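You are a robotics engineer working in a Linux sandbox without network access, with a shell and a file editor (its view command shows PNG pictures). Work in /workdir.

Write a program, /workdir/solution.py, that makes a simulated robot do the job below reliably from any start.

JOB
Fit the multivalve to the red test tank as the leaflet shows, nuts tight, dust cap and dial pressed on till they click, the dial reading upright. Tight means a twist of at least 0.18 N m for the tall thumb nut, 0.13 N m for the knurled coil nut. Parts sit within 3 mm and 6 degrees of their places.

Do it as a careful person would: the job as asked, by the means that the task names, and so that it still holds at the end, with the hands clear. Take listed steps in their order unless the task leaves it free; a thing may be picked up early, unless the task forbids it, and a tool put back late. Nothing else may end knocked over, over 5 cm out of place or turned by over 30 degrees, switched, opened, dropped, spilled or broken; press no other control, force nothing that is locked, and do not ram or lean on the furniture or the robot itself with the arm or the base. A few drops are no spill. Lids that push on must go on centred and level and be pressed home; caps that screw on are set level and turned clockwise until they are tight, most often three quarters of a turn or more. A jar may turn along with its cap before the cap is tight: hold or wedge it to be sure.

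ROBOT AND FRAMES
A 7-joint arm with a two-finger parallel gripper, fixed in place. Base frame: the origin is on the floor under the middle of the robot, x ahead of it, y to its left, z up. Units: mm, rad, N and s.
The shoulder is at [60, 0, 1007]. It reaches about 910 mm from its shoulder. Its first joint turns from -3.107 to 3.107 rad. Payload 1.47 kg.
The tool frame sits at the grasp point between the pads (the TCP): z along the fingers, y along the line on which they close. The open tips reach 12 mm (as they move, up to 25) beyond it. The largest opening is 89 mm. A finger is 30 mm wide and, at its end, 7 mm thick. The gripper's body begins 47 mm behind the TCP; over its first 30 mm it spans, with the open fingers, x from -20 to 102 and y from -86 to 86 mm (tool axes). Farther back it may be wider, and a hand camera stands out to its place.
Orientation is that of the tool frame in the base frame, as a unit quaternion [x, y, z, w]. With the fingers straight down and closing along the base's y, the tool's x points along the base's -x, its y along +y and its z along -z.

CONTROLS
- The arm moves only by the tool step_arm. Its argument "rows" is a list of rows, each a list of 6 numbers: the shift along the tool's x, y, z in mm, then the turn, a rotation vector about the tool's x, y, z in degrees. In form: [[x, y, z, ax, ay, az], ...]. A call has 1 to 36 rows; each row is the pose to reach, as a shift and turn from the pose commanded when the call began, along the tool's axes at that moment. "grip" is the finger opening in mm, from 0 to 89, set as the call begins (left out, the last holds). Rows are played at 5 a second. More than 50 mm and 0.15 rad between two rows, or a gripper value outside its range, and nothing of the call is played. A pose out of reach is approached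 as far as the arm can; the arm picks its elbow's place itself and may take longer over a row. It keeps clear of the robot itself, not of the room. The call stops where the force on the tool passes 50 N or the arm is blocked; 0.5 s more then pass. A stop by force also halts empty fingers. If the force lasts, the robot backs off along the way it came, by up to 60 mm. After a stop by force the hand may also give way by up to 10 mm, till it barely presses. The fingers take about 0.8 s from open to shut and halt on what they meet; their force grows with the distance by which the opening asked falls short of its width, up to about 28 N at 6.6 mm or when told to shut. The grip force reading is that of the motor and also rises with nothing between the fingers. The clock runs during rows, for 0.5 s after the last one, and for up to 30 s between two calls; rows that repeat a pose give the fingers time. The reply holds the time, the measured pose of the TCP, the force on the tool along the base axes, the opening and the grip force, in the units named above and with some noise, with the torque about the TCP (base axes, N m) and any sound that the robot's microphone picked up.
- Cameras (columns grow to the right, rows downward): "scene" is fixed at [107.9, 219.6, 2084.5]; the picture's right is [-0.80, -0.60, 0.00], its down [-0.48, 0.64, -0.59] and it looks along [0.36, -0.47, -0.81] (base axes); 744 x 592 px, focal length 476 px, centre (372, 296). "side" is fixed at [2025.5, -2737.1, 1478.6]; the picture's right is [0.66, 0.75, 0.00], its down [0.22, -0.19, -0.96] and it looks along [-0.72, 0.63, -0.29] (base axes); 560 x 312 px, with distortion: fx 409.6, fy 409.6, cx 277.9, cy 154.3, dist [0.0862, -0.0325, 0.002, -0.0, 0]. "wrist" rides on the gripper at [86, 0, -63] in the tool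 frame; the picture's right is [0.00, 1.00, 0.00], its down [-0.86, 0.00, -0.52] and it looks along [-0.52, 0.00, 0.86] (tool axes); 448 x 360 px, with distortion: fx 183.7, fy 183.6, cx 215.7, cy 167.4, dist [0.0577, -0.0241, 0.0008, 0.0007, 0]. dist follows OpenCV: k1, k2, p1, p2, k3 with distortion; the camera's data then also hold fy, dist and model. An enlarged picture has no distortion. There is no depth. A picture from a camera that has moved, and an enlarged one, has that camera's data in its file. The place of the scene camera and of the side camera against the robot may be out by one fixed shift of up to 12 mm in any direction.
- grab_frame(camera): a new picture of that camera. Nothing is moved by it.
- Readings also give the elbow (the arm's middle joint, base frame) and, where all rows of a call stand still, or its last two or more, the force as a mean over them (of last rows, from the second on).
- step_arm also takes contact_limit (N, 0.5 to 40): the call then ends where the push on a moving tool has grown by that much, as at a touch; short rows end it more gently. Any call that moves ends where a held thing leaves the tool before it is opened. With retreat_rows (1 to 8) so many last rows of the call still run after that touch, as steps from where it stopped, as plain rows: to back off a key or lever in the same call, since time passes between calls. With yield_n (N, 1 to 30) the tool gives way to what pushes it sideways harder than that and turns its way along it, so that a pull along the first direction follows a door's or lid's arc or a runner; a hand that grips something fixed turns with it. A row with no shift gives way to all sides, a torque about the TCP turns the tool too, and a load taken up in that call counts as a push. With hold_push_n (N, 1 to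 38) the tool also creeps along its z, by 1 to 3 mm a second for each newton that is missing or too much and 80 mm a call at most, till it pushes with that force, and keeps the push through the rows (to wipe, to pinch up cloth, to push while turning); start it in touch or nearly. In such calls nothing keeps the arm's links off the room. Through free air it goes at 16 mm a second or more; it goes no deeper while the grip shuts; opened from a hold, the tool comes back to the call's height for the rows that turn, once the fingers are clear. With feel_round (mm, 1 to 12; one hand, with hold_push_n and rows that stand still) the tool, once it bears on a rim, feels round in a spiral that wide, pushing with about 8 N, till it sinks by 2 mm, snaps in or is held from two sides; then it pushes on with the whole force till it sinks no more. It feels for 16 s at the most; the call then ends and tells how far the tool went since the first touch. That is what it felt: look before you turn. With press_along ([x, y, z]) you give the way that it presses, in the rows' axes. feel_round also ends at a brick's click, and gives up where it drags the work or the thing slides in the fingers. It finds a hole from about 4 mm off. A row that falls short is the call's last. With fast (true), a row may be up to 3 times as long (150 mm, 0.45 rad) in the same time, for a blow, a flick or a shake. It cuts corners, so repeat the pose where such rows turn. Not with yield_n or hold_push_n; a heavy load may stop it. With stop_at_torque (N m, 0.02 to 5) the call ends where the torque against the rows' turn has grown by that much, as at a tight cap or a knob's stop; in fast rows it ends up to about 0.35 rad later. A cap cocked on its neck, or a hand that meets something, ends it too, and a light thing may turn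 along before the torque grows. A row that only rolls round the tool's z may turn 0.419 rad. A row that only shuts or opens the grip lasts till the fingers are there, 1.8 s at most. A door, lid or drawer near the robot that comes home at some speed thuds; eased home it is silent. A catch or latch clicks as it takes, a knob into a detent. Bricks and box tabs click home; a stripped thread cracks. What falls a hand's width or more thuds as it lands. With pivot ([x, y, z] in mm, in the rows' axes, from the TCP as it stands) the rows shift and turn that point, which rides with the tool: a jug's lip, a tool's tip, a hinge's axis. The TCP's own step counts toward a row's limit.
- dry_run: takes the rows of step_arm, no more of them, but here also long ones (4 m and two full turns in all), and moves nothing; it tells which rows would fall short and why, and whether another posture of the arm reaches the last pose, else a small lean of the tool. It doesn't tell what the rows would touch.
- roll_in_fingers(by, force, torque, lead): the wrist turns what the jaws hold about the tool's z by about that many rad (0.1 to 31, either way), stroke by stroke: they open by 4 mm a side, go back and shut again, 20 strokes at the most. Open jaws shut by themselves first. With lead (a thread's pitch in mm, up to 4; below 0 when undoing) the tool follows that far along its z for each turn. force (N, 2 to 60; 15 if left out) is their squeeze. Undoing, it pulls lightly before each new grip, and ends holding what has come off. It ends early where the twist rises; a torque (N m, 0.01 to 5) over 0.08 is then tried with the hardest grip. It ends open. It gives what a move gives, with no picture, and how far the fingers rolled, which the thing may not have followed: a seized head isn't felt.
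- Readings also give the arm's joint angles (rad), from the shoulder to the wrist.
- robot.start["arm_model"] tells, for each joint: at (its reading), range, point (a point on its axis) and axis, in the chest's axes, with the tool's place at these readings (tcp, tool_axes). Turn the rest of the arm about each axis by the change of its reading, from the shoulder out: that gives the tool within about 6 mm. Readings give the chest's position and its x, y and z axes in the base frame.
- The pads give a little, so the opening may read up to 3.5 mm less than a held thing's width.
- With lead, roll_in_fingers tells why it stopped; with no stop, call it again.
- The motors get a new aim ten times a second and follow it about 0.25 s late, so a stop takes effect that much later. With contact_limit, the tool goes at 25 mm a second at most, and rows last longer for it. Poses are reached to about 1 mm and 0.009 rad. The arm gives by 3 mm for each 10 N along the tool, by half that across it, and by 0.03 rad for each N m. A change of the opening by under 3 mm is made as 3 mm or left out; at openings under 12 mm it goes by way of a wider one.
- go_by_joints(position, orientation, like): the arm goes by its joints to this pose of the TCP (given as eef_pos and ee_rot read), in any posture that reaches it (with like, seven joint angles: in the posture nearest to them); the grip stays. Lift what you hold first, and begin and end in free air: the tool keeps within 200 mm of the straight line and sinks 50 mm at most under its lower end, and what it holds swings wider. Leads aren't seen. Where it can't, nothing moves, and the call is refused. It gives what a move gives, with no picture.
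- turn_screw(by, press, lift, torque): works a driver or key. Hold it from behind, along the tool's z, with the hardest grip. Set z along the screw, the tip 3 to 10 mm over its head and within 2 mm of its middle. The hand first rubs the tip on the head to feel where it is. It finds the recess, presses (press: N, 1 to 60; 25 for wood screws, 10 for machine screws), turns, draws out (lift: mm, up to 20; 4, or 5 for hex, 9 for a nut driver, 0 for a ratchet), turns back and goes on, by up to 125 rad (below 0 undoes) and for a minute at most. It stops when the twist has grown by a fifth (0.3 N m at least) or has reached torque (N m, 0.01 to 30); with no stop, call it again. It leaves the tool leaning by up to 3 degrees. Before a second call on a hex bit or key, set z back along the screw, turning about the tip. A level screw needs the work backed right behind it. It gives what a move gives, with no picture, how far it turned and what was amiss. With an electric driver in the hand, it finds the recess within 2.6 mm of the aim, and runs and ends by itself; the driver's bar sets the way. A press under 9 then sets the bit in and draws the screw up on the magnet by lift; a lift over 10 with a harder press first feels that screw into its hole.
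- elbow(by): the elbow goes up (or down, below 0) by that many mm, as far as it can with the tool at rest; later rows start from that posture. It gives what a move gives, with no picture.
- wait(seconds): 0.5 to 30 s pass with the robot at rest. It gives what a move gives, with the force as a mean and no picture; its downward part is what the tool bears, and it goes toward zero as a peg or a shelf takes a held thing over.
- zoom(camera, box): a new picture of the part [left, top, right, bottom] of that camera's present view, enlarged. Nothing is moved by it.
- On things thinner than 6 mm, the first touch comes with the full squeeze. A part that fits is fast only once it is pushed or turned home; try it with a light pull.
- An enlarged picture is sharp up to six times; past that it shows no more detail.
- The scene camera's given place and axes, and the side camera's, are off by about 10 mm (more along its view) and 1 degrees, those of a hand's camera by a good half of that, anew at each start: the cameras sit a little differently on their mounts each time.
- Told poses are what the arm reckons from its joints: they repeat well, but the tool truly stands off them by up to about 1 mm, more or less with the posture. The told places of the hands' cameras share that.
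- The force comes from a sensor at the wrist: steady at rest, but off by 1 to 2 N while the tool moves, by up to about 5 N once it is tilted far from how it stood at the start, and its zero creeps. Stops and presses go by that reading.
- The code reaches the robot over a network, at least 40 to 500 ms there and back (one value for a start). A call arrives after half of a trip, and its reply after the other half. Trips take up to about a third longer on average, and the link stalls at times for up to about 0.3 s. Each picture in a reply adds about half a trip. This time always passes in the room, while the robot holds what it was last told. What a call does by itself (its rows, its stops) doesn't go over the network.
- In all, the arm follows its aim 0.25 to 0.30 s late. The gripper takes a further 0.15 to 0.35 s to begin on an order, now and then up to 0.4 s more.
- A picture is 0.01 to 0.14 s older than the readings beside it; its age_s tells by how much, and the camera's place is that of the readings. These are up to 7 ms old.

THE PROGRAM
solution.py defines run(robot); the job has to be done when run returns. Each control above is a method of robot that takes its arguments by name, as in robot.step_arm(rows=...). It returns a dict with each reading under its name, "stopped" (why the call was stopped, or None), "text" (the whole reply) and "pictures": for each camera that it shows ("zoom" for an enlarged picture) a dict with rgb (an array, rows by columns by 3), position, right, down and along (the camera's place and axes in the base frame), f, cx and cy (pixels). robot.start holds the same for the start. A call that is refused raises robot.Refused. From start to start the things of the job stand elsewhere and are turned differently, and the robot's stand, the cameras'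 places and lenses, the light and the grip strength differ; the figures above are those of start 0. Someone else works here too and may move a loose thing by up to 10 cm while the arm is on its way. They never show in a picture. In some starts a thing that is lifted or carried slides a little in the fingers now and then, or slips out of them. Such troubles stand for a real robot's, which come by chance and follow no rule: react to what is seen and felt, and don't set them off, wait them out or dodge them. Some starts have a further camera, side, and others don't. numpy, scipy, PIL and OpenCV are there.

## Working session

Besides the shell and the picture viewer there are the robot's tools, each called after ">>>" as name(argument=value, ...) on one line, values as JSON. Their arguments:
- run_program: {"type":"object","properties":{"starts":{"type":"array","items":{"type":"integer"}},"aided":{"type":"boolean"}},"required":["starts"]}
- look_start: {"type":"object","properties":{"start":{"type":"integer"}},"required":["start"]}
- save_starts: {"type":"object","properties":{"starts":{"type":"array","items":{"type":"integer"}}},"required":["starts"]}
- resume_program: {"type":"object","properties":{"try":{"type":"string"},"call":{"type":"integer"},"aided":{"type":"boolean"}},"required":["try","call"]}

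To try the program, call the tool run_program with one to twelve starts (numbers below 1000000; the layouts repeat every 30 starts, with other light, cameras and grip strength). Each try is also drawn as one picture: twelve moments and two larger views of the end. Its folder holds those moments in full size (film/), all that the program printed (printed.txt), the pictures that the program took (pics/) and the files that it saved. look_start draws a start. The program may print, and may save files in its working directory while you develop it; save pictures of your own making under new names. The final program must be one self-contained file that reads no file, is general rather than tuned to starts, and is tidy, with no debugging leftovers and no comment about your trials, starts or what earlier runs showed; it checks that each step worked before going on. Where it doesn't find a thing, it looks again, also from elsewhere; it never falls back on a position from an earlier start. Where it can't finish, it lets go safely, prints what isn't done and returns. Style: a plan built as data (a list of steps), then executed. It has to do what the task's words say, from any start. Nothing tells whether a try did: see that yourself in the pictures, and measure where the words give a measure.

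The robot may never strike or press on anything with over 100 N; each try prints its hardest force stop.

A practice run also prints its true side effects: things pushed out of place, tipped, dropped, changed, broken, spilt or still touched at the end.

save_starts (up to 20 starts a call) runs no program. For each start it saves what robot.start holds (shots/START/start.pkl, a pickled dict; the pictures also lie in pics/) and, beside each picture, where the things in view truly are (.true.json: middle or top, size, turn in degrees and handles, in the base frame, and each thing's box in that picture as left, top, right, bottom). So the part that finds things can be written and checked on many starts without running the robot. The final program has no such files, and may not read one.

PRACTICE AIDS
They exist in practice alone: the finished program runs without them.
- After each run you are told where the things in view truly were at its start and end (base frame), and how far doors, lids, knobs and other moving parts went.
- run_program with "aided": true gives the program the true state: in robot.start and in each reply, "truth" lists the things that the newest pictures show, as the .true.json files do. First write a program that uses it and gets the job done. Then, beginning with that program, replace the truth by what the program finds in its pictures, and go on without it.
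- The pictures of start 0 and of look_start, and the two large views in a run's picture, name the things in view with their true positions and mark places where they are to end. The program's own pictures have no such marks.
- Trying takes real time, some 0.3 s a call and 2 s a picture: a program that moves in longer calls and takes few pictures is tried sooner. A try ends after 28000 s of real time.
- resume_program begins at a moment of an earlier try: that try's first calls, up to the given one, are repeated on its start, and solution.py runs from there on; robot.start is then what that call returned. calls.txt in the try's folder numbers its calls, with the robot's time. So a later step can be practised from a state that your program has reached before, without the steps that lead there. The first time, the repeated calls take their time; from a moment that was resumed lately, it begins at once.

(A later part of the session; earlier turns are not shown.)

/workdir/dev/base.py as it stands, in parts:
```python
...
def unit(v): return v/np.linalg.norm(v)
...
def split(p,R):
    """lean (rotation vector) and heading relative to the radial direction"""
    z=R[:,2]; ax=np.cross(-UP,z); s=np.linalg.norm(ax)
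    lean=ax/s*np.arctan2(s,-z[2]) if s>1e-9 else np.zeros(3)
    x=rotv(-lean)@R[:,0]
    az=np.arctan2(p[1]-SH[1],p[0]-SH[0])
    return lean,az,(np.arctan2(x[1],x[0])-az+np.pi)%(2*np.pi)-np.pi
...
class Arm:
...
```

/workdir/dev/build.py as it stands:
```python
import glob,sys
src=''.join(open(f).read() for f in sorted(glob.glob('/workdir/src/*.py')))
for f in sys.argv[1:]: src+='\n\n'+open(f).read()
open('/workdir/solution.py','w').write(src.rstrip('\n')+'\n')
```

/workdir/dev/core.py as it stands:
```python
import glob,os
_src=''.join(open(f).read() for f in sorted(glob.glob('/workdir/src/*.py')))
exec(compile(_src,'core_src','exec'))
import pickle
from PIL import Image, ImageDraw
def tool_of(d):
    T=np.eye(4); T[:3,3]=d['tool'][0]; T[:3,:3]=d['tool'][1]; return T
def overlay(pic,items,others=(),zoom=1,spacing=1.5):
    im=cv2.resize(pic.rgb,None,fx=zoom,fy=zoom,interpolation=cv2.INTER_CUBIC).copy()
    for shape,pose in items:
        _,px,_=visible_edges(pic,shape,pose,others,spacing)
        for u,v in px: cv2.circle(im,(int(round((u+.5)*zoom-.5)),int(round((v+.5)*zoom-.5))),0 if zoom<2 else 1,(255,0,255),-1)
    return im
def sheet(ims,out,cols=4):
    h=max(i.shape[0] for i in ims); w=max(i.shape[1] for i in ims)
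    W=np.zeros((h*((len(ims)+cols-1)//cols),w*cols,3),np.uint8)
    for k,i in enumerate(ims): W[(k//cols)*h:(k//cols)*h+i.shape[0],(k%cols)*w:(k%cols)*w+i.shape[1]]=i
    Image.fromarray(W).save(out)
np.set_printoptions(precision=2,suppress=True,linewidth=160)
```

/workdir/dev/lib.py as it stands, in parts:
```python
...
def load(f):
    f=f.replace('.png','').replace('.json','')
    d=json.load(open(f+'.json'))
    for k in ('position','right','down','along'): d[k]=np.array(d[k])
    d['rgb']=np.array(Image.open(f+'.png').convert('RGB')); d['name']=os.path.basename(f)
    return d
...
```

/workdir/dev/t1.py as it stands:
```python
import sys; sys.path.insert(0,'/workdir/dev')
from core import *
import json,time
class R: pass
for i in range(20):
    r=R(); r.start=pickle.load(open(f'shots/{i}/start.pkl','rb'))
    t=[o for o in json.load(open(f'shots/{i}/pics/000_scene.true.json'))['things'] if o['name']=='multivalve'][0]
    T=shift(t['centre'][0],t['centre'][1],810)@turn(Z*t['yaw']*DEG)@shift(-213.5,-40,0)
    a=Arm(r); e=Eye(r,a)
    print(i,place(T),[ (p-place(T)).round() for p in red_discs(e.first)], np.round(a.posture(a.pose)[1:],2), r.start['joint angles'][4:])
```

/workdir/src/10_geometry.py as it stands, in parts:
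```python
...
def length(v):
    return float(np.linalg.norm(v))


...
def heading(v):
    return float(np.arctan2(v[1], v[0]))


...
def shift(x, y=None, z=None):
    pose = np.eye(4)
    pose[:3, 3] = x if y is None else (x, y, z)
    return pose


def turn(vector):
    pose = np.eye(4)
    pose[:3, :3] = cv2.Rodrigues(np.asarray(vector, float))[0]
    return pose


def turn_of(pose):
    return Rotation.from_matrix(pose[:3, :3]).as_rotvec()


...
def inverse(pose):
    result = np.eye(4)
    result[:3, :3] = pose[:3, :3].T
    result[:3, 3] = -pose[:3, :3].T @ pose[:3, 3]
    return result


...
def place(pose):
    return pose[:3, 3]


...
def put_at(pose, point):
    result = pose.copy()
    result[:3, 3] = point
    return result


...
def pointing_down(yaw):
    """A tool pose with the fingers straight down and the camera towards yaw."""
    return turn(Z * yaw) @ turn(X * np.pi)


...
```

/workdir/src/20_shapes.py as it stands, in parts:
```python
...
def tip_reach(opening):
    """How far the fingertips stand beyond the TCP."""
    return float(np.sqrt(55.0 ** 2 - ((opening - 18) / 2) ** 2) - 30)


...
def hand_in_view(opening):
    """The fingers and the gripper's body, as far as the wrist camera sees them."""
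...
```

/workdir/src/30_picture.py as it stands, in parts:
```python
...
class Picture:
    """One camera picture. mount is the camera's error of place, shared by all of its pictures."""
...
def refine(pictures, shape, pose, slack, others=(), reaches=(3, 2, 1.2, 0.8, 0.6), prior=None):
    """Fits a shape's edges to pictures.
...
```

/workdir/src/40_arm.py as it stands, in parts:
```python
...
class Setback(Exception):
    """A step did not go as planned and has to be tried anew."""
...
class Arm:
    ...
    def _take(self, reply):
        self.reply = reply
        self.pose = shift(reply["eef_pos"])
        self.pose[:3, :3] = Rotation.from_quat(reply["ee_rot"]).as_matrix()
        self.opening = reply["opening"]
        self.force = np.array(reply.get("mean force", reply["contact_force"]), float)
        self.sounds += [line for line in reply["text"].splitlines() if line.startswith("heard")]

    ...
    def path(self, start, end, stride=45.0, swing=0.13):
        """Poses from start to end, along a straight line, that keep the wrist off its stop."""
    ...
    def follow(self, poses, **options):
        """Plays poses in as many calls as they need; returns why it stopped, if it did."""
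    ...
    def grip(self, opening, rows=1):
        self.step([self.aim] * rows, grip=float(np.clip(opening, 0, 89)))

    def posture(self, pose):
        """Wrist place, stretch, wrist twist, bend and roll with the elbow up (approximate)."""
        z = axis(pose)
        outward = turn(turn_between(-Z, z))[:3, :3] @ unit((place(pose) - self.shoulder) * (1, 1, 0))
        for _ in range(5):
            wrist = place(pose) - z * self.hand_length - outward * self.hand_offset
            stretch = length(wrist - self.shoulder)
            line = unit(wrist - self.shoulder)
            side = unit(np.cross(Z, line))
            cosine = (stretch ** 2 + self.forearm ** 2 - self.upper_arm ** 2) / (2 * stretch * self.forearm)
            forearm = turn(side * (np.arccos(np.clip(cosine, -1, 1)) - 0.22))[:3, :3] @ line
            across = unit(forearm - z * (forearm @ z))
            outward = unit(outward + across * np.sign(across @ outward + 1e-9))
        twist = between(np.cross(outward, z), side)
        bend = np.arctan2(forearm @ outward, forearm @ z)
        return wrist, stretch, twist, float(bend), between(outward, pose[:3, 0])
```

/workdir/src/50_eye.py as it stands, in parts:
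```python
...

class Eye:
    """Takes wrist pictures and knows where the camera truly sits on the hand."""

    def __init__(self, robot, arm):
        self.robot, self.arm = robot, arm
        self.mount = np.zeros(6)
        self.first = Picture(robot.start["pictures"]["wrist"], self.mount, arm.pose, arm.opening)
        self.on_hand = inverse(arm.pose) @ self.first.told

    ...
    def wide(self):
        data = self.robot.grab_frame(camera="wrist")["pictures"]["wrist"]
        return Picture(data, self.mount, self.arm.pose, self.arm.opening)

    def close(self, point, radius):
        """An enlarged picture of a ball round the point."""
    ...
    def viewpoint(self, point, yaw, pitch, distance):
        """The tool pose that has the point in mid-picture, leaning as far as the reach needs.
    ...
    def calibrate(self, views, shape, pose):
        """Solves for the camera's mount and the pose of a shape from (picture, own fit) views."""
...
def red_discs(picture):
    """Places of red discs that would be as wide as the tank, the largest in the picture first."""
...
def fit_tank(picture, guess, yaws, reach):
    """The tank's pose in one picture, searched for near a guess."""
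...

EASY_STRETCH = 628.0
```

```bash
cd /workdir && sed -i 's/np.clip(cosine, -1, 1)) - 0.22/np.clip(cosine, -1, 1)) + 0.22/' src/40_arm.py && python3 dev/t1.py | cut -c1-170 && python3 - <<'E'
import json,numpy as np
for i in range(20):
    th=json.load(open(f'/workdir/shots/{i}/pics/000_scene.true.json'))['things']
    t=[o for o in th if o['name']=='multivalve'][0]
    a=np.radians(t['yaw']); R=np.array([[np.cos(a),-np.sin(a)],[np.sin(a),np.cos(a)]])
    c=np.array(t['centre'][:2])-R@[213.5,40]
    sh=R.T@(np.array([60,0])-c)
    print(i,c.round(),t['yaw'],'shoulder in tank',sh.round(),'bearing',np.degrees(np.arctan2(c[1],c[0]-60)).round(),'dist',np.hypot(*sh).round())
E
```

```text
0 [728.75  34.68 810.  ] [array([-39., -17.,  39.])] [476.3    0.     1.5    2.88] [0.11, 1.51, 2.782]
1 [657.75 105.68 810.  ] [array([-46.,   0.,  40.])] [400.39   0.     1.44   2.7 ] [-0.272, 1.485, -2.41]
2 [390.5 590.  810. ] [] [388.55   0.     1.29   2.98] [-0.616, 1.513, -2.389]
3 [657.75  34.68 810.  ] [array([-21., -25.,  25.])] [488.59   0.     1.37   2.6 ] [0.003, 1.367, 2.602]
4 [622.75 141.68 810.  ] [array([-8., 12.,  6.])] [490.38   0.     1.51   2.45] [-0.009, 1.511, -2.443]
5 [540.5 140.  810. ] [array([-3.,  2., 13.]), array([ 61., 487., -52.])] [434.5    0.     1.3    2.63] [-0.147, 1.306, -2.496]
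6 [693.75  70.68 810.  ] [array([-59., -64.,  55.])] [487.45   0.     1.27   2.47] [0.002, 1.271, 2.468]
7 [440.5 490.  810. ] [array([ -7., -42.,  20.])] [402.67   0.     1.42   2.79] [-0.36, 1.503, -2.419]
8 [728.75  34.68 810.  ] [array([-43.,   5.,  21.])] [383.23   0.     1.36   3.11] [-0.75, 1.758, -2.384]
9 [490.5 290.  810. ] [array([-37.,  13.,  40.])] [517.59   0.     1.45   1.87] [0.0, 1.45, -1.868]
10 [410.75 353.68 810.  ] [array([ 7., -1.,  0.]), array([ 386.,  745., -170.])] [519.15   0.     1.41   2.35] [-0.002, 1.41, -2.346]
11 [340.5 540.  810. ] [array([-45.,  -3.,  31.])] [461.36   0.     1.31   1.44] [0.002, 1.311, -1.44]
12 [587.75 105.68 810.  ] [array([  7.,  -4., -12.])] [478.81   0.     1.27   3.1 ] [-0.583, 1.433, -2.655]
13 [622.75 140.68 810.  ] [array([-24., -28.,  21.])] [463.36   0.     1.51   2.75] [0.063, 1.511, 2.693]
14 [490.  409.5 810. ] [array([ 0., -7.,  9.])] [460.92   0.     1.24   2.54] [0.0, 1.241, -2.538]
15 [693.75  -0.32 810.  ] [array([-33., -20.,  22.])] [463.11   0.     1.42   2.62] [0.049, 1.417, 2.576]
16 [622.75  70.68 810.  ] [array([-25.,  19.,  40.])] [497.01   0.     1.41   2.45] [-0.002, 1.407, -2.45]
17 [657.75 176.68 810.  ] [array([-24., -34.,  24.])] [451.69   0.     1.37   2.85] [0.099, 1.375, 2.763]
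18 [693.75 -71.32 810.  ] [] [374.01   0.     1.38   2.72] [-0.302, 1.433, -2.412]
19 [657.75  34.68 810.  ] [] [424.03   0.     1.41   2.27] [0.0, 1.403, 2.269]
0 [729.  35.] -45.0 shoulder in tank [-448. -497.] bearing 3.0 dist 670.0
1 [658. 106.] -45.0 shoulder in tank [-348. -497.] bearing 10.0 dist 607.0
2 [390. 590.] 0.0 shoulder in tank [-330. -590.] bearing 61.0 dist 676.0
3 [658.  35.] -45.0 shoulder in tank [-398. -447.] bearing 3.0 dist 599.0
4 [623. 142.] -45.0 shoulder in tank [-298. -498.] bearing 14.0 dist 580.0
5 [540. 140.] 0.0 shoulder in tank [-480. -140.] bearing 16.0 dist 500.0
6 [694.  71.] -45.0 shoulder in tank [-398. -498.] bearing 6.0 dist 638.0
7 [440. 490.] 0.0 shoulder in tank [-380. -490.] bearing 52.0 dist 620.0
8 [729.  35.] -45.0 shoulder in tank [-448. -497.] bearing 3.0 dist 670.0
9 [490. 290.] 0.0 shoulder in tank [-430. -290.] bearing 34.0 dist 519.0
10 [411. 354.] -45.0 shoulder in tank [   2. -498.] bearing 45.0 dist 498.0
11 [340. 540.] 0.0 shoulder in tank [-280. -540.] bearing 63.0 dist 609.0
12 [588. 106.] -45.0 shoulder in tank [-298. -448.] bearing 11.0 dist 538.0
13 [623. 141.] -45.0 shoulder in tank [-298. -497.] bearing 14.0 dist 580.0
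14 [490. 410.] -90.0 shoulder in tank [ 410. -430.] bearing 44.0 dist 594.0
15 [694.  -0.] -45.0 shoulder in tank [-448. -448.] bearing -0.0 dist 634.0
16 [623.  71.] -45.0 shoulder in tank [-348. -448.] bearing 7.0 dist 567.0
17 [658. 177.] -45.0 shoulder in tank [-298. -548.] bearing 16.0 dist 623.0
18 [694. -71.] -45.0 shoulder in tank [-499. -398.] bearing -6.0 dist 638.0
19 [658.  35.] -45.0 shoulder in tank [-398. -447.] bearing 3.0 dist 599.0
```

```bash
cd /workdir && python3 - <<'E'
import re
s=open('src/50_eye.py').read()
s=s.replace('''

EASY_STRETCH = 628.0


''','''

def tank_guesses(arm, eye):
    """Places where the tank may stand, from the first picture and then from a sweep."""
    yield from red_discs(eye.first)
    height = place(eye.first.tool)[2] - arm.shoulder[2]
    for bearing in (25, 65, -15, 105, -55, -95):
        arm.go(shift(arm.shoulder) @ turn(Z * bearing * DEG) @ shift(480, 0, height)
               @ turn(-Y * 40 * DEG) @ pointing_down(0))
        yield from red_discs(eye.wide())


def find_tank(arm, eye):
    """Finds the tank from above, then calibrates the camera on it; returns the tank's pose."""
    safe = place(eye.first.tool)[2]
    for guess in tank_guesses(arm, eye):
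        if not 250 < length(guess - arm.shoulder) < 900:
            continue
        view = eye.viewpoint(guess, 0, 31 * DEG, max(safe - guess[2] + 98, 300))
        arm.go(view)
        discs = [disc for disc in red_discs(eye.wide()) if length(disc - guess) < 200]
        if not discs:
            continue
        fit = fit_tank(eye.close(discs[0], 125), discs[0], np.arange(0, 360, 4) * DEG, 15)
        print('first fit', place(fit.pose).round(1), heading(fit.pose[:3, 0]) / DEG, fit.quality, fit.count)
        if fit.quality < 0.4:
            continue
        pose, views = shift(place(fit.pose)) @ turn(Z * heading(fit.pose[:3, 0])), []
        for yaw, pitch in ((0, 31), (100, 5), (0, 55), (-100, 5)):
            arm.go(eye.viewpoint(place(pose), yaw * DEG, pitch * DEG, 230))
            picture = eye.close(place(pose), 95)
            yaws = [heading(pose[:3, 0]) + offset * DEG for offset in (-3, 0, 3, 177, 180, 183)]
            fit = fit_tank(picture, place(pose), yaws, 10)
            print('view', place(fit.pose).round(1), heading(fit.pose[:3, 0]) / DEG, fit.quality, fit.count)
            pose = shift(place(fit.pose)) @ turn(Z * heading(fit.pose[:3, 0]))
            views.append((picture, fit.pose))
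        fit = eye.calibrate(views, TANK, pose)
        print('calibrated', place(fit.pose).round(1), heading(fit.pose[:3, 0]) / DEG, fit.quality, eye.mount[:3].round(2), (eye.mount[3:] / DEG).round(2))
        if fit.quality > 0.4:
            return fit.pose
    raise Setback("the tank was not found")


''')
s=s.replace('class Eye:','EASY_STRETCH = 628.0\n\n\nclass Eye:')
open('src/50_eye.py','w').write(s)
E
cat > dev/rec.py <<'E'
import pickle, time
np.set_printoptions(precision=2, suppress=True, linewidth=160)
KNOWN=['mean force','time','eef_pos','ee_rot','contact_force','ft_torque','opening','finger_force','joint angles','elbow',"joints allow a turn about the tool's z of",'chest position','chest axes','truth']
class Rec:
    """Records all calls of a run."""
    def __init__(s, robot):
        s._r = robot; s.start = robot.start; s.Refused = robot.Refused; s.log = [('start', {}, robot.start)]
    def __getattr__(s, name):
        def call(**kw):
            r = getattr(s._r, name)(**kw); s.log.append((name, kw, r))
            extra = [l for l in r['text'].split('\n') if l.split(':')[0] not in KNOWN]
            if extra and name not in ('zoom', 'grab_frame'): print('   !!', len(s.log) - 1, name, [e[:330] for e in extra])
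            return r
        return call
    def dump(s): pickle.dump(s.log, open('log.pkl', 'wb'))
def say(arm, t=''):
    r = arm.reply; print(t, 't', r['time'], 'p', r['eef_pos'], 'F', arm.force, 'T', r['ft_torque'], 'w', r['opening'], r['finger_force'])
E
cat > dev/x1.py <<'E'
def run(robot):
    robot = Rec(robot)
    try:
        arm = Arm(robot); eye = Eye(robot, arm)
        t0 = time.process_time()
        tank = find_tank(arm, eye)
        say(arm, 'cpu %.1f' % (time.process_time() - t0))
    finally:
        robot.dump()
E
python3 dev/build.py dev/rec.py dev/x1.py
```

```text
(no output)
```

>>> run_program(starts=[14,2,5,18], aided=true)

```text
start 14: the program ran to its end; ended at 27 s after 11 calls; force stops 0; side effects: none; picture: runs/011_start14/film.png
truly, at the start (base frame, mm): seal ring middle [370.0, 265.0, 753.0], turned -90.0 degrees; multivalve middle [530.0, 196.0, 799.0], turned -90.0 degrees; valve coil middle [444.0, 546.0, 754.0], turned -167.0 degrees; tall thumb nut middle [538.0, 549.0, 753.0], turned 148.0 degrees; tall thumb nut middle [361.0, 404.0, 753.0], turned -97.0 degrees; dust cap middle [541.0, 298.0, 748.0], turned 85.0 degrees; level dial middle [632.0, 360.0, 748.0], turned -173.0 degrees; knurled coil nut middle [402.0, 643.0, 747.0], turned -4.0 degrees; multivalve leaflet middle [788.0, 393.0, 873.0], turned -89.0 degrees
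truly, at the end (base frame, mm): seal ring middle [370.0, 265.0, 753.0], turned -90.0 degrees; multivalve middle [530.0, 196.0, 799.0], turned -90.0 degrees; valve coil middle [444.0, 546.0, 754.0], turned -167.0 degrees; tall thumb nut middle [538.0, 549.0, 753.0], turned 148.0 degrees; tall thumb nut middle [361.0, 404.0, 753.0], turned -97.0 degrees; dust cap middle [541.0, 298.0, 748.0], turned 85.0 degrees; level dial middle [632.0, 360.0, 748.0], turned -173.0 degrees; knurled coil nut middle [402.0, 643.0, 747.0], turned -4.0 degrees; multivalve leaflet middle [788.0, 393.0, 873.0], turned -89.0 degrees
first fit [487.  409.5 806.9] -89.61939118556772 0.8504756622349017 238
view [487.4 409.3 807.2] -89.6426689638341 0.9571381358656917 238
view [492.4 406.7 809.1] -89.88604428810947 0.91316921854115 235
view [488.1 410.3 806.8] -89.58432755064854 0.8680325525634693 235
view [490.3 413.9 809.5] -89.85064547293213 0.874476669782324 235
calibrated [490.6 410.1 809.8] -89.47498191013722 0.891252357761694 [ 1.26 -1.37 -2.2 ] [ 0.36  0.12 -0.22]
cpu 0.5 t 26.2 p [500.2, 392.8, 942.5] F [0.4 0.2 0.1] T [-0.03, 0.07, 0.0] w 88.8 0.1

start 2: the program ran to its end; ended at 27 s after 13 calls; force stops 0; side effects: none; picture: runs/011_start2/film.png
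truly, at the start (base frame, mm): seal ring middle [537.0, 475.0, 753.0], turned -2.0 degrees; multivalve middle [604.0, 630.0, 799.0], turned 0.0 degrees; valve coil middle [258.0, 538.0, 754.0], turned -51.0 degrees; tall thumb nut middle [331.0, 698.0, 753.0], turned -165.0 degrees; tall thumb nut middle [392.0, 439.0, 753.0], turned -111.0 degrees; dust cap middle [183.0, 448.0, 748.0], turned 125.0 degrees; level dial middle [452.0, 488.0, 748.0], turned -5.0 degrees; knurled coil nut middle [491.0, 564.0, 747.0], turned 66.0 degrees
truly, at the end (base frame, mm): seal ring middle [537.0, 475.0, 753.0], turned -2.0 degrees; multivalve middle [604.0, 630.0, 799.0], turned 0.0 degrees; valve coil middle [258.0, 538.0, 754.0], turned -51.0 degrees; tall thumb nut middle [331.0, 698.0, 753.0], turned -165.0 degrees; tall thumb nut middle [392.0, 439.0, 753.0], turned -111.0 degrees; dust cap middle [183.0, 448.0, 748.0], turned 125.0 degrees; level dial middle [452.0, 488.0, 748.0], turned -5.0 degrees; knurled coil nut middle [491.0, 564.0, 747.0], turned 66.0 degrees; multivalve leaflet middle [353.0, 883.0, 873.0], turned -10.0 degrees
first fit [385.5 593.4 801.2] 0.6188069131534786 0.9043201727196396 238
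view [385.2 594.5 801.5] 0.6087279980892205 0.9585497288819352 238
view [390.4 584.3 802.4] 0.726186358130405 0.8962182018530241 235
view [386.8 597.7 802.4] 0.36235533104565804 0.902919076712361 236
view [392.3 597.5 802.7] 0.6659375687704596 0.8632861345482004 235
calibrated [390.1 590.8 809.6] 0.7884081730346042 0.8855319014506831 [ 5.26  2.16 -7.83] [ 0.28  0.22 -0.16]
cpu 0.5 t 26.6 p [400.5, 578.2, 938.5] F [-0.1 -0.1  0. ] T [0.01, -0.01, 0.0] w 88.8 0.0

start 5: the program ran to its end; ended at 24 s after 11 calls; force stops 0; side effects: none; picture: runs/011_start5/film.png
truly, at the start (base frame, mm): seal ring middle [677.0, 23.0, 753.0], turned -4.0 degrees; multivalve middle [754.0, 180.0, 799.0], turned 0.0 degrees; valve coil middle [574.0, 287.0, 754.0], turned -11.0 degrees; tall thumb nut middle [389.0, 243.0, 753.0], turned -124.0 degrees; tall thumb nut middle [600.0, -27.0, 753.0], turned -109.0 degrees; dust cap middle [764.0, -3.0, 748.0], turned -132.0 degrees; level dial middle [462.0, 9.0, 748.0], turned 16.0 degrees; knurled coil nut middle [410.0, 76.0, 747.0], turned 1.0 degrees; multivalve leaflet middle [550.0, 448.0, 873.0], turned -2.0 degrees
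truly, at the end (base frame, mm): seal ring middle [677.0, 23.0, 753.0], turned -4.0 degrees; multivalve middle [754.0, 180.0, 799.0], turned 0.0 degrees; valve coil middle [574.0, 287.0, 754.0], turned -11.0 degrees; tall thumb nut middle [389.0, 243.0, 753.0], turned -124.0 degrees; tall thumb nut middle [600.0, -27.0, 753.0], turned -109.0 degrees; dust cap middle [764.0, -3.0, 748.0], turned -132.0 degrees; level dial middle [462.0, 9.0, 748.0], turned 16.0 degrees; knurled coil nut middle [410.0, 76.0, 747.0], turned 1.0 degrees; multivalve leaflet middle [550.0, 448.0, 873.0], turned -2.0 degrees
first fit [529.1 138.  801. ] -0.4430573705788586 0.9067902772809396 238
view [531.6 138.1 800.7] -0.460992515840496 0.8234430015152588 238
view [542.9 129.1 806.5] -0.25964357959819384 0.8471896291789901 235
view [536.7 138.5 797.6] -0.7051580568084561 0.8637613492178577 235
view [540.  150.4 806.3] -0.6229743823247947 0.8548246813235244 233
calibrated [539.6 139.1 810.4] -0.18322560213108147 0.6478556762409456 [ 0.8  -4.55 -9.33] [ 0.84  0.15 -0.27]
cpu 0.5 t 23.3 p [537.9, 118.3, 933.2] F [-0.2  0.3  0.4] T [-0.05, -0.04, 0.0] w 88.8 0.0

start 18: the program ran to its end; ended at 29 s after 13 calls; force stops 0; side effects: none; picture: runs/011_start18/film.png
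truly, at the start (base frame, mm): seal ring middle [712.0, -255.0, 753.0], turned -48.0 degrees; multivalve middle [873.0, -194.0, 799.0], turned -45.0 degrees; valve coil middle [516.0, -41.0, 754.0], turned -120.0 degrees; tall thumb nut middle [718.0, 102.0, 753.0], turned -50.0 degrees; tall thumb nut middle [622.0, -249.0, 753.0], turned -161.0 degrees; dust cap middle [476.0, 27.0, 748.0], turned 87.0 degrees; level dial middle [577.0, 91.0, 748.0], turned 10.0 degrees; knurled coil nut middle [797.0, 27.0, 747.0], turned 48.0 degrees
truly, at the end (base frame, mm): seal ring middle [712.0, -255.0, 753.0], turned -48.0 degrees; multivalve middle [873.0, -194.0, 799.0], turned -45.0 degrees; valve coil middle [516.0, -41.0, 754.0], turned -120.0 degrees; tall thumb nut middle [718.0, 102.0, 753.0], turned -50.0 degrees; tall thumb nut middle [622.0, -249.0, 753.0], turned -161.0 degrees; dust cap middle [476.0, 27.0, 748.0], turned 87.0 degrees; level dial middle [577.0, 91.0, 748.0], turned 10.0 degrees; knurled coil nut middle [797.0, 27.0, 747.0], turned 48.0 degrees; multivalve leaflet middle [926.0, 127.0, 873.0], turned -53.0 degrees
first fit [698.8 -70.5 809.6] -44.93886552812006 0.9112262477274589 238
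view [697.9 -70.8 810.7] -44.96368325547405 0.9537511836185487 238
view [693.9 -64.1 808.1] -44.873807046146474 0.8617486854455424 235
view [697.3 -70.9 812.8] -45.09614345262186 0.882280571202204 235
view [689.9 -74.1 807.9] -45.05971197246485 0.8586042781764046 236
calibrated [692.6 -69.2 809.8] -44.947880389145524 0.8071409353213693 [-1.14  4.32  1.1 ] [-0.31 -0.01 -0.06]
cpu 0.5 t 28.3 p [692.9, -90.8, 948.2] F [0.  0.2 0. ] T [-0.04, 0.0, 0.0] w 88.9 0.0
```

```bash
cd /workdir && cat >> dev/core.py <<'E'
class R: pass
def load(run):
    log=pickle.load(open(run+'/log.pkl','rb')); r=R(); r.start=log[0][2]; arm=Arm(r); eye=Eye(r,arm); pics=[]
    for k,(name,kw,rep) in enumerate(log):
        if name in('zoom','grab_frame'):
            p=Picture(rep['pictures']['zoom' if name=='zoom' else kw['camera']],eye.mount,arm.pose,arm.opening); p.k=k; p.kind=name; p.truth=rep.get('truth'); pics.append(p)
        elif name!='dry_run': arm._take(rep)
    return log,arm,eye,pics
E
cat > dev/t2.py <<'E'
import sys; sys.path.insert(0,'/workdir/dev')
from core import *
ims=[]
for st,T in ((14,(490,409.5,-90)),(2,(390.5,590,0)),(5,(540.5,140,0)),(18,(693.75,-71.3,-45))):
    log,arm,eye,pics=load(f'runs/011_start{st}')
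    z=[p for p in pics if p.kind=='zoom']
    pose=shift(T[0],T[1],810)@turn(Z*T[2]*DEG)
    views=[(p,fit_tank(p,place(pose),[T[2]*DEG],15).pose) for p in z[1:]]
    fit=eye.calibrate(views,TANK,pose)
    print(st,eye.mount[:3],eye.mount[3:]/DEG,fit.quality)
    for p in z:
        f=refine([p],TANK,fit.pose,(5,5,8,.03,.03,.05))
        g=inverse(fit.pose)@f.pose
        ray=unit(place(fit.pose)-p.eye)
        f2=refine([p],TANK,fit.pose,(5,5,8,0,0,.05))
        print('   ',place(g),turn_of(g)/DEG,round(f.quality,2),'| level',place(f2.pose)-place(fit.pose),'range',round((place(f2.pose)-place(fit.pose))@ray,2),round(f2.quality,2))
        if st in(5,18): ims.append(overlay(p,[(TANK,fit.pose)]))
sheet(ims,'/tmp/a.png',5)
E
python3 dev/t2.py
```

```text
14 [ 1.26 -1.37 -2.2 ] [ 0.36  0.11 -0.21] 0.8912548789612583
    [-0.31  0.09 -0.74] [-0.11 -0.16  0.08] 0.85 | level [ 0.08  0.29 -0.74] range 0.75 0.85
    [ 0.09  0.01 -0.42] [-0.06 -0.07  0.04] 0.96 | level [ 0.   -0.1  -0.42] range 0.42 0.96
    [ 0.   -0.   -0.11] [ 0.14  0.02 -0.14] 0.91 | level [-0.01  0.02 -0.05] range 0.04 0.91
    [-0.07 -0.09  0.16] [ 0.29 -0.    0.03] 0.86 | level [-0.11  0.02  0.31] range -0.31 0.86
    [0.02 0.07 0.1 ] [-0.01  0.62 -0.23] 0.87 | level [ 0.24 -0.23  0.72] range -0.79 0.87
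2 [ 5.27  2.16 -7.83] [ 0.28  0.22 -0.15] 0.8854849565005105
    [ 1.02 -0.82 -0.69] [-0.5   0.04 -0.06] 0.9 | level [ 1.03 -0.82 -0.58] range 0.66 0.9
    [ 0.02 -0.11 -0.28] [-0.28 -0.14 -0.02] 0.96 | level [ 0.04 -0.13 -0.28] range 0.28 0.95
    [-0.12  0.09  0.07] [-0.3   0.02  0.16] 0.9 | level [-0.16  0.08  0.18] range -0.25 0.89
    [ 0.04  0.35 -0.51] [ 0.01 -0.25 -0.35] 0.9 | level [ 0.04  0.3  -0.4 ] range 0.49 0.9
    [0.07 0.   0.17] [0.09 0.15 0.14] 0.86 | level [ 0.1  -0.03  0.3 ] range -0.31 0.86
5 [ 0.79 -4.55 -9.33] [ 0.84  0.15 -0.28] 0.6470700243024315
    [-0.82 -0.06 -0.31] [-0.32  0.23 -0.  ] 0.92 | level [-0.84 -0.07 -0.28] range 0.29 0.92
    [ 0.13 -0.07 -0.34] [ 0.02  0.45 -0.04] 0.84 | level [ 0.06 -0.08 -0.29] range 0.3 0.83
    [-0.29  0.5   0.52] [-0.55  0.14  0.18] 0.86 | level [-0.39  0.56  0.8 ] range -1.03 0.85
    [ 0.84 -1.16 -0.72] [ 0.31  0.13 -0.28] 0.87 | level [ 0.84 -1.13 -0.75] range 0.82 0.86
    [0.1  0.28 0.22] [ 0.82  0.56 -0.11] 0.87 | level [0.05 0.08 0.65] range -0.53 0.82
18 [-1.14  4.32  1.1 ] [-0.31 -0.01 -0.06] 0.8071700456650406
    [-0.16  0.28 -1.45] [0.09 0.08 0.09] 0.91 | level [ 0.08  0.32 -1.49] range 1.46 0.91
    [-0.29  0.04 -0.17] [-0.05  0.13  0.03] 0.95 | level [-0.19  0.24 -0.15] range 0.15 0.95
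    [ 0.53  0.04 -0.07] [-0.24  0.33  0.03] 0.86 | level [ 0.35 -0.46 -0.28] range 0.45 0.85
    [ 0.19  0.1  -0.4 ] [ 0.58 -0.16 -0.09] 0.89 | level [ 0.1  -0.01 -0.05] range 0.08 0.87
    [-0.08 -0.05 -0.42] [ 0.45  0.02 -0.08] 0.86 | level [-0.09 -0.06 -0.14] range 0.09 0.85
```

View /tmp/a.png

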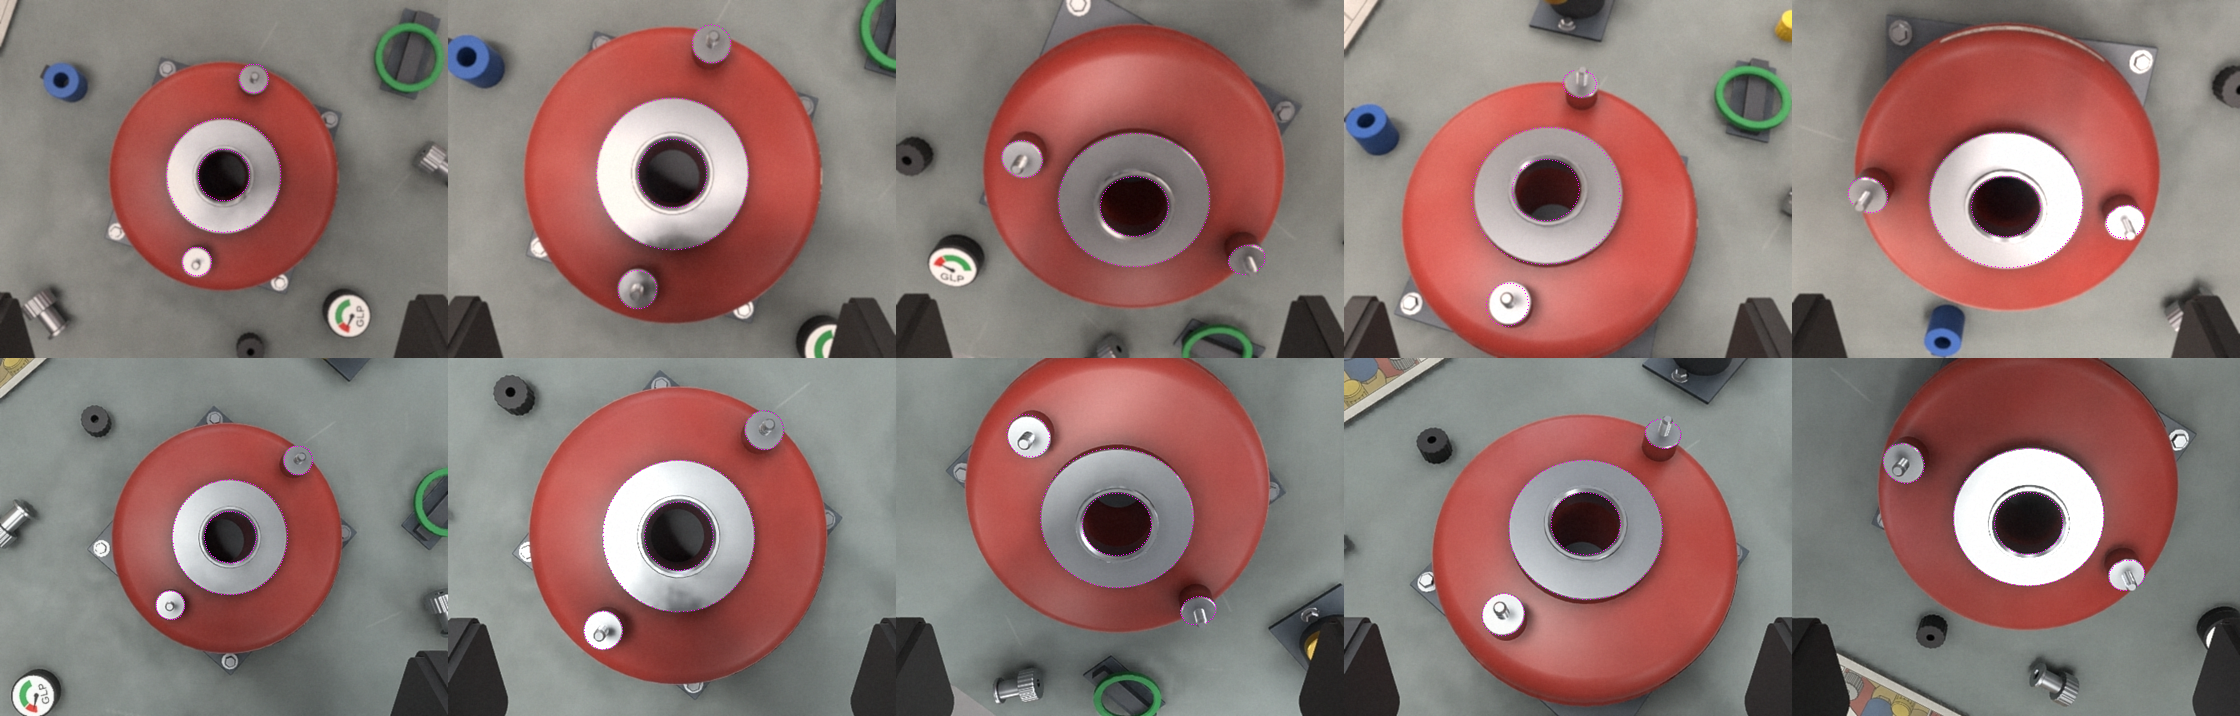

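```bash
cd /workdir && cat >> dev/rec.py <<'E'
def truth_of(robot, name):
    for _, _, r in robot.log[::-1]:
        t = [o for o in r.get('truth') or [] if o['name'] == name]
        if t: return t
def save_state(robot, **kw): pickle.dump(kw, open('state.pkl', 'wb'))
def lowest_roll(arm, tools): return min(tools, key=lambda t: arm.posture(t)[4])
def press(arm, way, **kw):
    end = shift(way) @ arm.aim
    stop = arm.follow(arm.path(arm.aim, end, kw.pop('stride', 4.0)), **kw)
    say(arm, 'press ' + repr(stop)[:200]); return stop
E
cat > dev/x2.py <<'E'
def run(robot):
    robot = Rec(robot)
    try:
        arm = Arm(robot); eye = Eye(robot, arm)
        tank = find_tank(arm, eye)
        print('tank', tank.round(5).tolist(), eye.mount.round(5).tolist())
        t = truth_of(robot, 'seal ring')[0]
        ring = shift(t['centre'][0], t['centre'][1], place(tank)[2] - 59)
        arm.go(eye.viewpoint(place(ring), 0, 31 * DEG, 190))
        f = refine([eye.close(place(ring), 45)], RING, ring, (4, 4, 0.5, 0, 0, 0)); print('ring', place(f.pose), f.quality)
        ring = f.pose
        yaw = heading(tank[:3, 0])
        tool = lowest_roll(arm, [shift(place(ring) + Z * (tip_reach(55) - 0.5)) @ pointing_down(yaw + k * np.pi) for k in (0, 1)])
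        print(arm.posture(tool)[1:])
        arm.go(shift(Z * 40) @ tool, grip=70); arm.go(tool, stride=15); say(arm, 'at ring')
        eye.close(place(ring), 50)
        for w in (58, 54):
            arm.grip(w, 2); say(arm, 'grip %d' % w); eye.close(place(ring), 50)
        held = inverse(arm.pose) @ ring
        arm.go(shift(Z * 30) @ tool, stride=15); say(arm, 'lifted')
        f = refine([eye.close(place(arm.pose @ held), 50)], RING, arm.pose @ held, (3, 3, 2, .05, .05, 0)); print('in hand', place(inverse(arm.pose @ held) @ f.pose), turn_of(inverse(arm.pose @ held) @ f.pose) / DEG, f.quality)
        goal = shift(place(tank) - place(ring)) @ tool
        arm.go(put_at(tool, (*place(tool)[:2], place(goal)[2] + 40)), shift(Z * 40) @ goal); arm.go(shift(Z * 6) @ goal, stride=15); say(arm, 'over')
        eye.close(place(tank), 50)
        press(arm, -Z * 9, contact_limit=4, stride=1.5); print('goal', place(goal))
        eye.close(place(tank), 50)
        arm.grip(70); arm.go(shift(Z * 50) @ goal)
        f = refine([eye.close(place(tank), 50)], RING, tank, (3, 3, 2, .05, .05, 0), [(TANK, tank)]); print('placed', place(inverse(tank) @ f.pose), turn_of(inverse(tank) @ f.pose) / DEG, f.quality)
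        valve = tank @ shift(210, 40, 0)
        arm.go(shift(Z * 110) @ goal, eye.viewpoint(place(valve), 0, 31 * DEG, 230), grip=89)
        f = refine([eye.close(place(valve), 95)], VALVE, valve, (5, 5, 2, .02, .02, .05)); print('valve', place(inverse(valve) @ f.pose), turn_of(inverse(valve) @ f.pose) / DEG, f.quality)
        print('valve', f.pose.round(5).tolist())
        say(arm, 'end')
    finally:
        robot.dump()
E
python3 dev/build.py dev/rec.py dev/x2.py
```

```text
(no output)
```

>>> run_program(starts=[0], aided=true)

```text
start 0: the program ran to its end; ended at 49 s after 33 calls; force stops 0; side effects: none; picture: runs/012_start0/film.png
truly, at the start (base frame, mm): seal ring middle [746.0, -152.0, 753.0], turned -45.0 degrees; multivalve middle [908.0, -88.0, 799.0], turned -45.0 degrees; valve coil middle [575.0, 217.0, 754.0], turned 79.0 degrees; tall thumb nut middle [773.0, -60.0, 753.0], turned 175.0 degrees; tall thumb nut middle [595.0, 118.0, 753.0], turned -162.0 degrees; dust cap middle [450.0, 61.0, 748.0], turned -84.0 degrees; level dial middle [644.0, 150.0, 748.0], turned 41.0 degrees; knurled coil nut middle [576.0, 6.0, 747.0], turned -159.0 degrees
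truly, at the end (base frame, mm): seal ring middle [749.0, -151.0, 753.0], turned -45.0 degrees; multivalve middle [908.0, -88.0, 799.0], turned -45.0 degrees; valve coil middle [575.0, 217.0, 754.0], turned 79.0 degrees; tall thumb nut middle [773.0, -60.0, 753.0], turned 175.0 degrees; tall thumb nut middle [595.0, 118.0, 753.0], turned -162.0 degrees; dust cap middle [450.0, 61.0, 748.0], turned -84.0 degrees; level dial middle [644.0, 150.0, 748.0], turned 41.0 degrees; knurled coil nut middle [576.0, 6.0, 747.0], turned -159.0 degrees; multivalve leaflet middle [964.0, 112.0, 873.0], turned -38.0 degrees; guide tube middle [1163.0, -208.0, 764.0], turned -28.0 degrees; guide tube middle [1213.0, -159.0, 764.0], turned 6.0 degrees; guide tube middle [1216.0, -261.0, 764.0], turned -45.0 degrees; injector coil middle [1264.0, -98.0, 753.0], turned -65.0 degrees
first fit [729.2  38.9 812. ] -45.252432370158736 0.8528490591609942 238
view [728.8  37.8 813.8] -45.19350686454598 0.9664429788702984 238
view [727.5  36.2 813.5] -45.27888544787051 0.8687420128559127 236
view [727.6  38.2 812.8] -45.227990865764085 0.8656768929495428 235
view [731.   35.7 813.4] -45.11658593463656 0.8669977468868113 235
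calibrated [729.3  36.2 811.3] -45.457591878140654 0.839714151724622 [ 1.33 -0.99  2.43] [-0.09  0.1   0.26]
tank [[0.70144, 0.71273, 0.0, 729.34244], [-0.71273, 0.70144, 0.0, 36.22473], [0.0, 0.0, 1.0, 811.29496], [0.0, 0.0, 0.0, 1.0]] [1.32739, -0.98988, 2.43052, -0.0015, 0.00172, 0.00452]
ring [ 747.37 -150.85  752.53] 0.5717592809704664
(627.9212647061332, 1.999977878157868e-06, 1.1383427575419232, 0.5770697911143862)
at ring t 32.7 p [746.8, -150.7, 773.2] F [ 0.1  0.2 -0.2] T [-0.03, 0.0, 0.0] w 69.9 0.0
grip 58 t 34.3 p [746.9, -151.0, 773.7] F [ 0.03  0.15 -0.08] T [-0.02, 0.01, 0.0] w 58.1 0.0
grip 54 t 35.4 p [746.9, -150.9, 773.7] F [ 0.02  0.18 -0.04] T [-0.05, -0.01, 0.0] w 54.3 0.9
lifted t 36.9 p [747.6, -151.0, 803.6] F [0.  0.  0.1] T [-0.01, 0.0, 0.0] w 54.0 0.0
in hand [0.05 0.04 0.33] [-0.03  0.19 -0.  ] 0.06622668484779644
over t 40.9 p [728.9, 36.0, 838.7] F [0.1 0.1 0. ] T [-0.03, 0.01, 0.0] w 54.0 0.0
   !! 27 step_arm ["stopped in row 8: the force on the tool changed by as much as was asked; the commanded pose now lies on the row's line, as far along as the tool got"]
press "stopped in row 8: the force on the tool changed by as much as was asked; the commanded pose now lies on the row's line, as far along as the tool got" t 43.3 p [729.1, 36.2, 833.4] F [0.  0.2 0.7] T [-0.02, -0.01, 0.01] w 54.0 0.1
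goal [729.34  36.22 832.59]
placed [-0.14  0.53 -1.07] [ 0.74 -3.26  0.  ] 0.29172865504305706
valve [-0.17  1.77  1.  ] [-0.31 -0.11 -0.06] 0.7161620244811527
valve [[0.70069, 0.71346, 0.00256, 906.29418], [-0.71346, 0.70067, 0.00512, -84.03043], [0.00186, -0.00541, 0.99998, 812.29424], [0.0, 0.0, 0.0, 1.0]]
end t 49.2 p [864.4, -80.4, 942.3] F [ 0.  -1.8  1.8] T [0.25, 0.13, 0.14] w 88.8 0.0
```

```bash
cd /workdir && cat > dev/show.py <<'E'
import sys; sys.path.insert(0,'/workdir/dev')
from core import *
log,arm,eye,pics=load(sys.argv[1])
a=int(sys.argv[2]) if len(sys.argv)>2 else 0
b=int(sys.argv[3]) if len(sys.argv)>3 else 10**6
ims=[]
for p in pics:
    if a<=p.k<=b:
        im=p.rgb.copy(); cv2.putText(im,str(p.k),(4,16),0,0.55,(255,255,0),2); ims.append(im)
sheet(ims,'/tmp/a.png',int(sys.argv[4]) if len(sys.argv)>4 else 4)
E
python3 dev/show.py runs/012_start0 13
```

```text
(no output)
```

View /tmp/a.png

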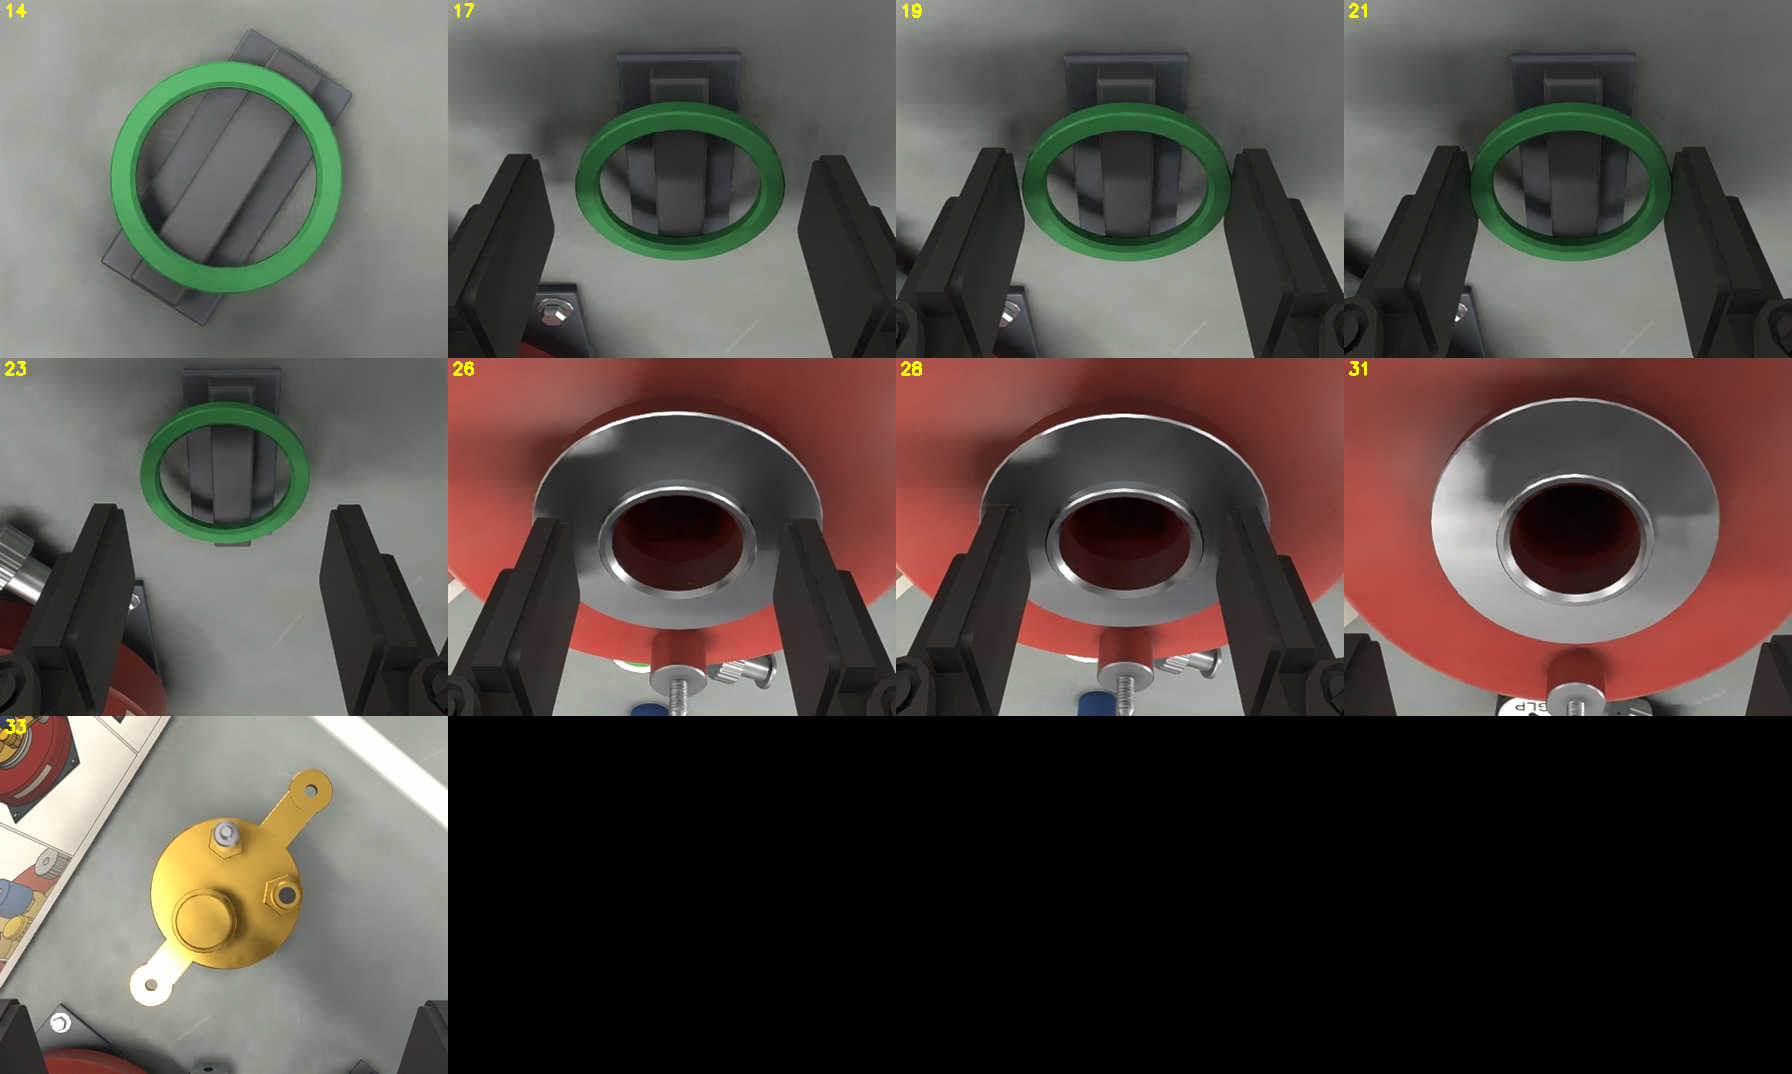

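```bash
cd /workdir && cat runs/012_start0/calls.txt | cut -c1-150 | sed -n 12,24p; cat > dev/t3.py <<'E'
import sys; sys.path.insert(0,'/workdir/dev')
from core import *
log,arm,eye,pics=load('runs/012_start0')
eye.mount[:]=[1.32739, -0.98988, 2.43052, -0.0015, 0.00172, 0.00452]
ims=[]
for p in pics:
    if p.k in(17,21):
        p.rgb=(255*(p.rgb/255.)**0.55).astype(np.uint8)
        tool=p.tool; p.tool=None
        ims.append(overlay(p,[(hand_in_view(p.opening),tool),(RING,shift(747.37,-150.85,752.53))],zoom=2))
sheet(ims,'/tmp/a.png',2)
E
python3 dev/t3.py
```

```text
12 24.3 s zoom
13 28.4 s step_arm
14 28.5 s zoom
15 31.2 s step_arm
16 32.7 s step_arm
17 32.8 s zoom
18 34.3 s step_arm
19 34.3 s zoom
20 35.4 s step_arm
21 35.5 s zoom
22 36.9 s step_arm
23 37.0 s zoom
24 39.4 s step_arm
```

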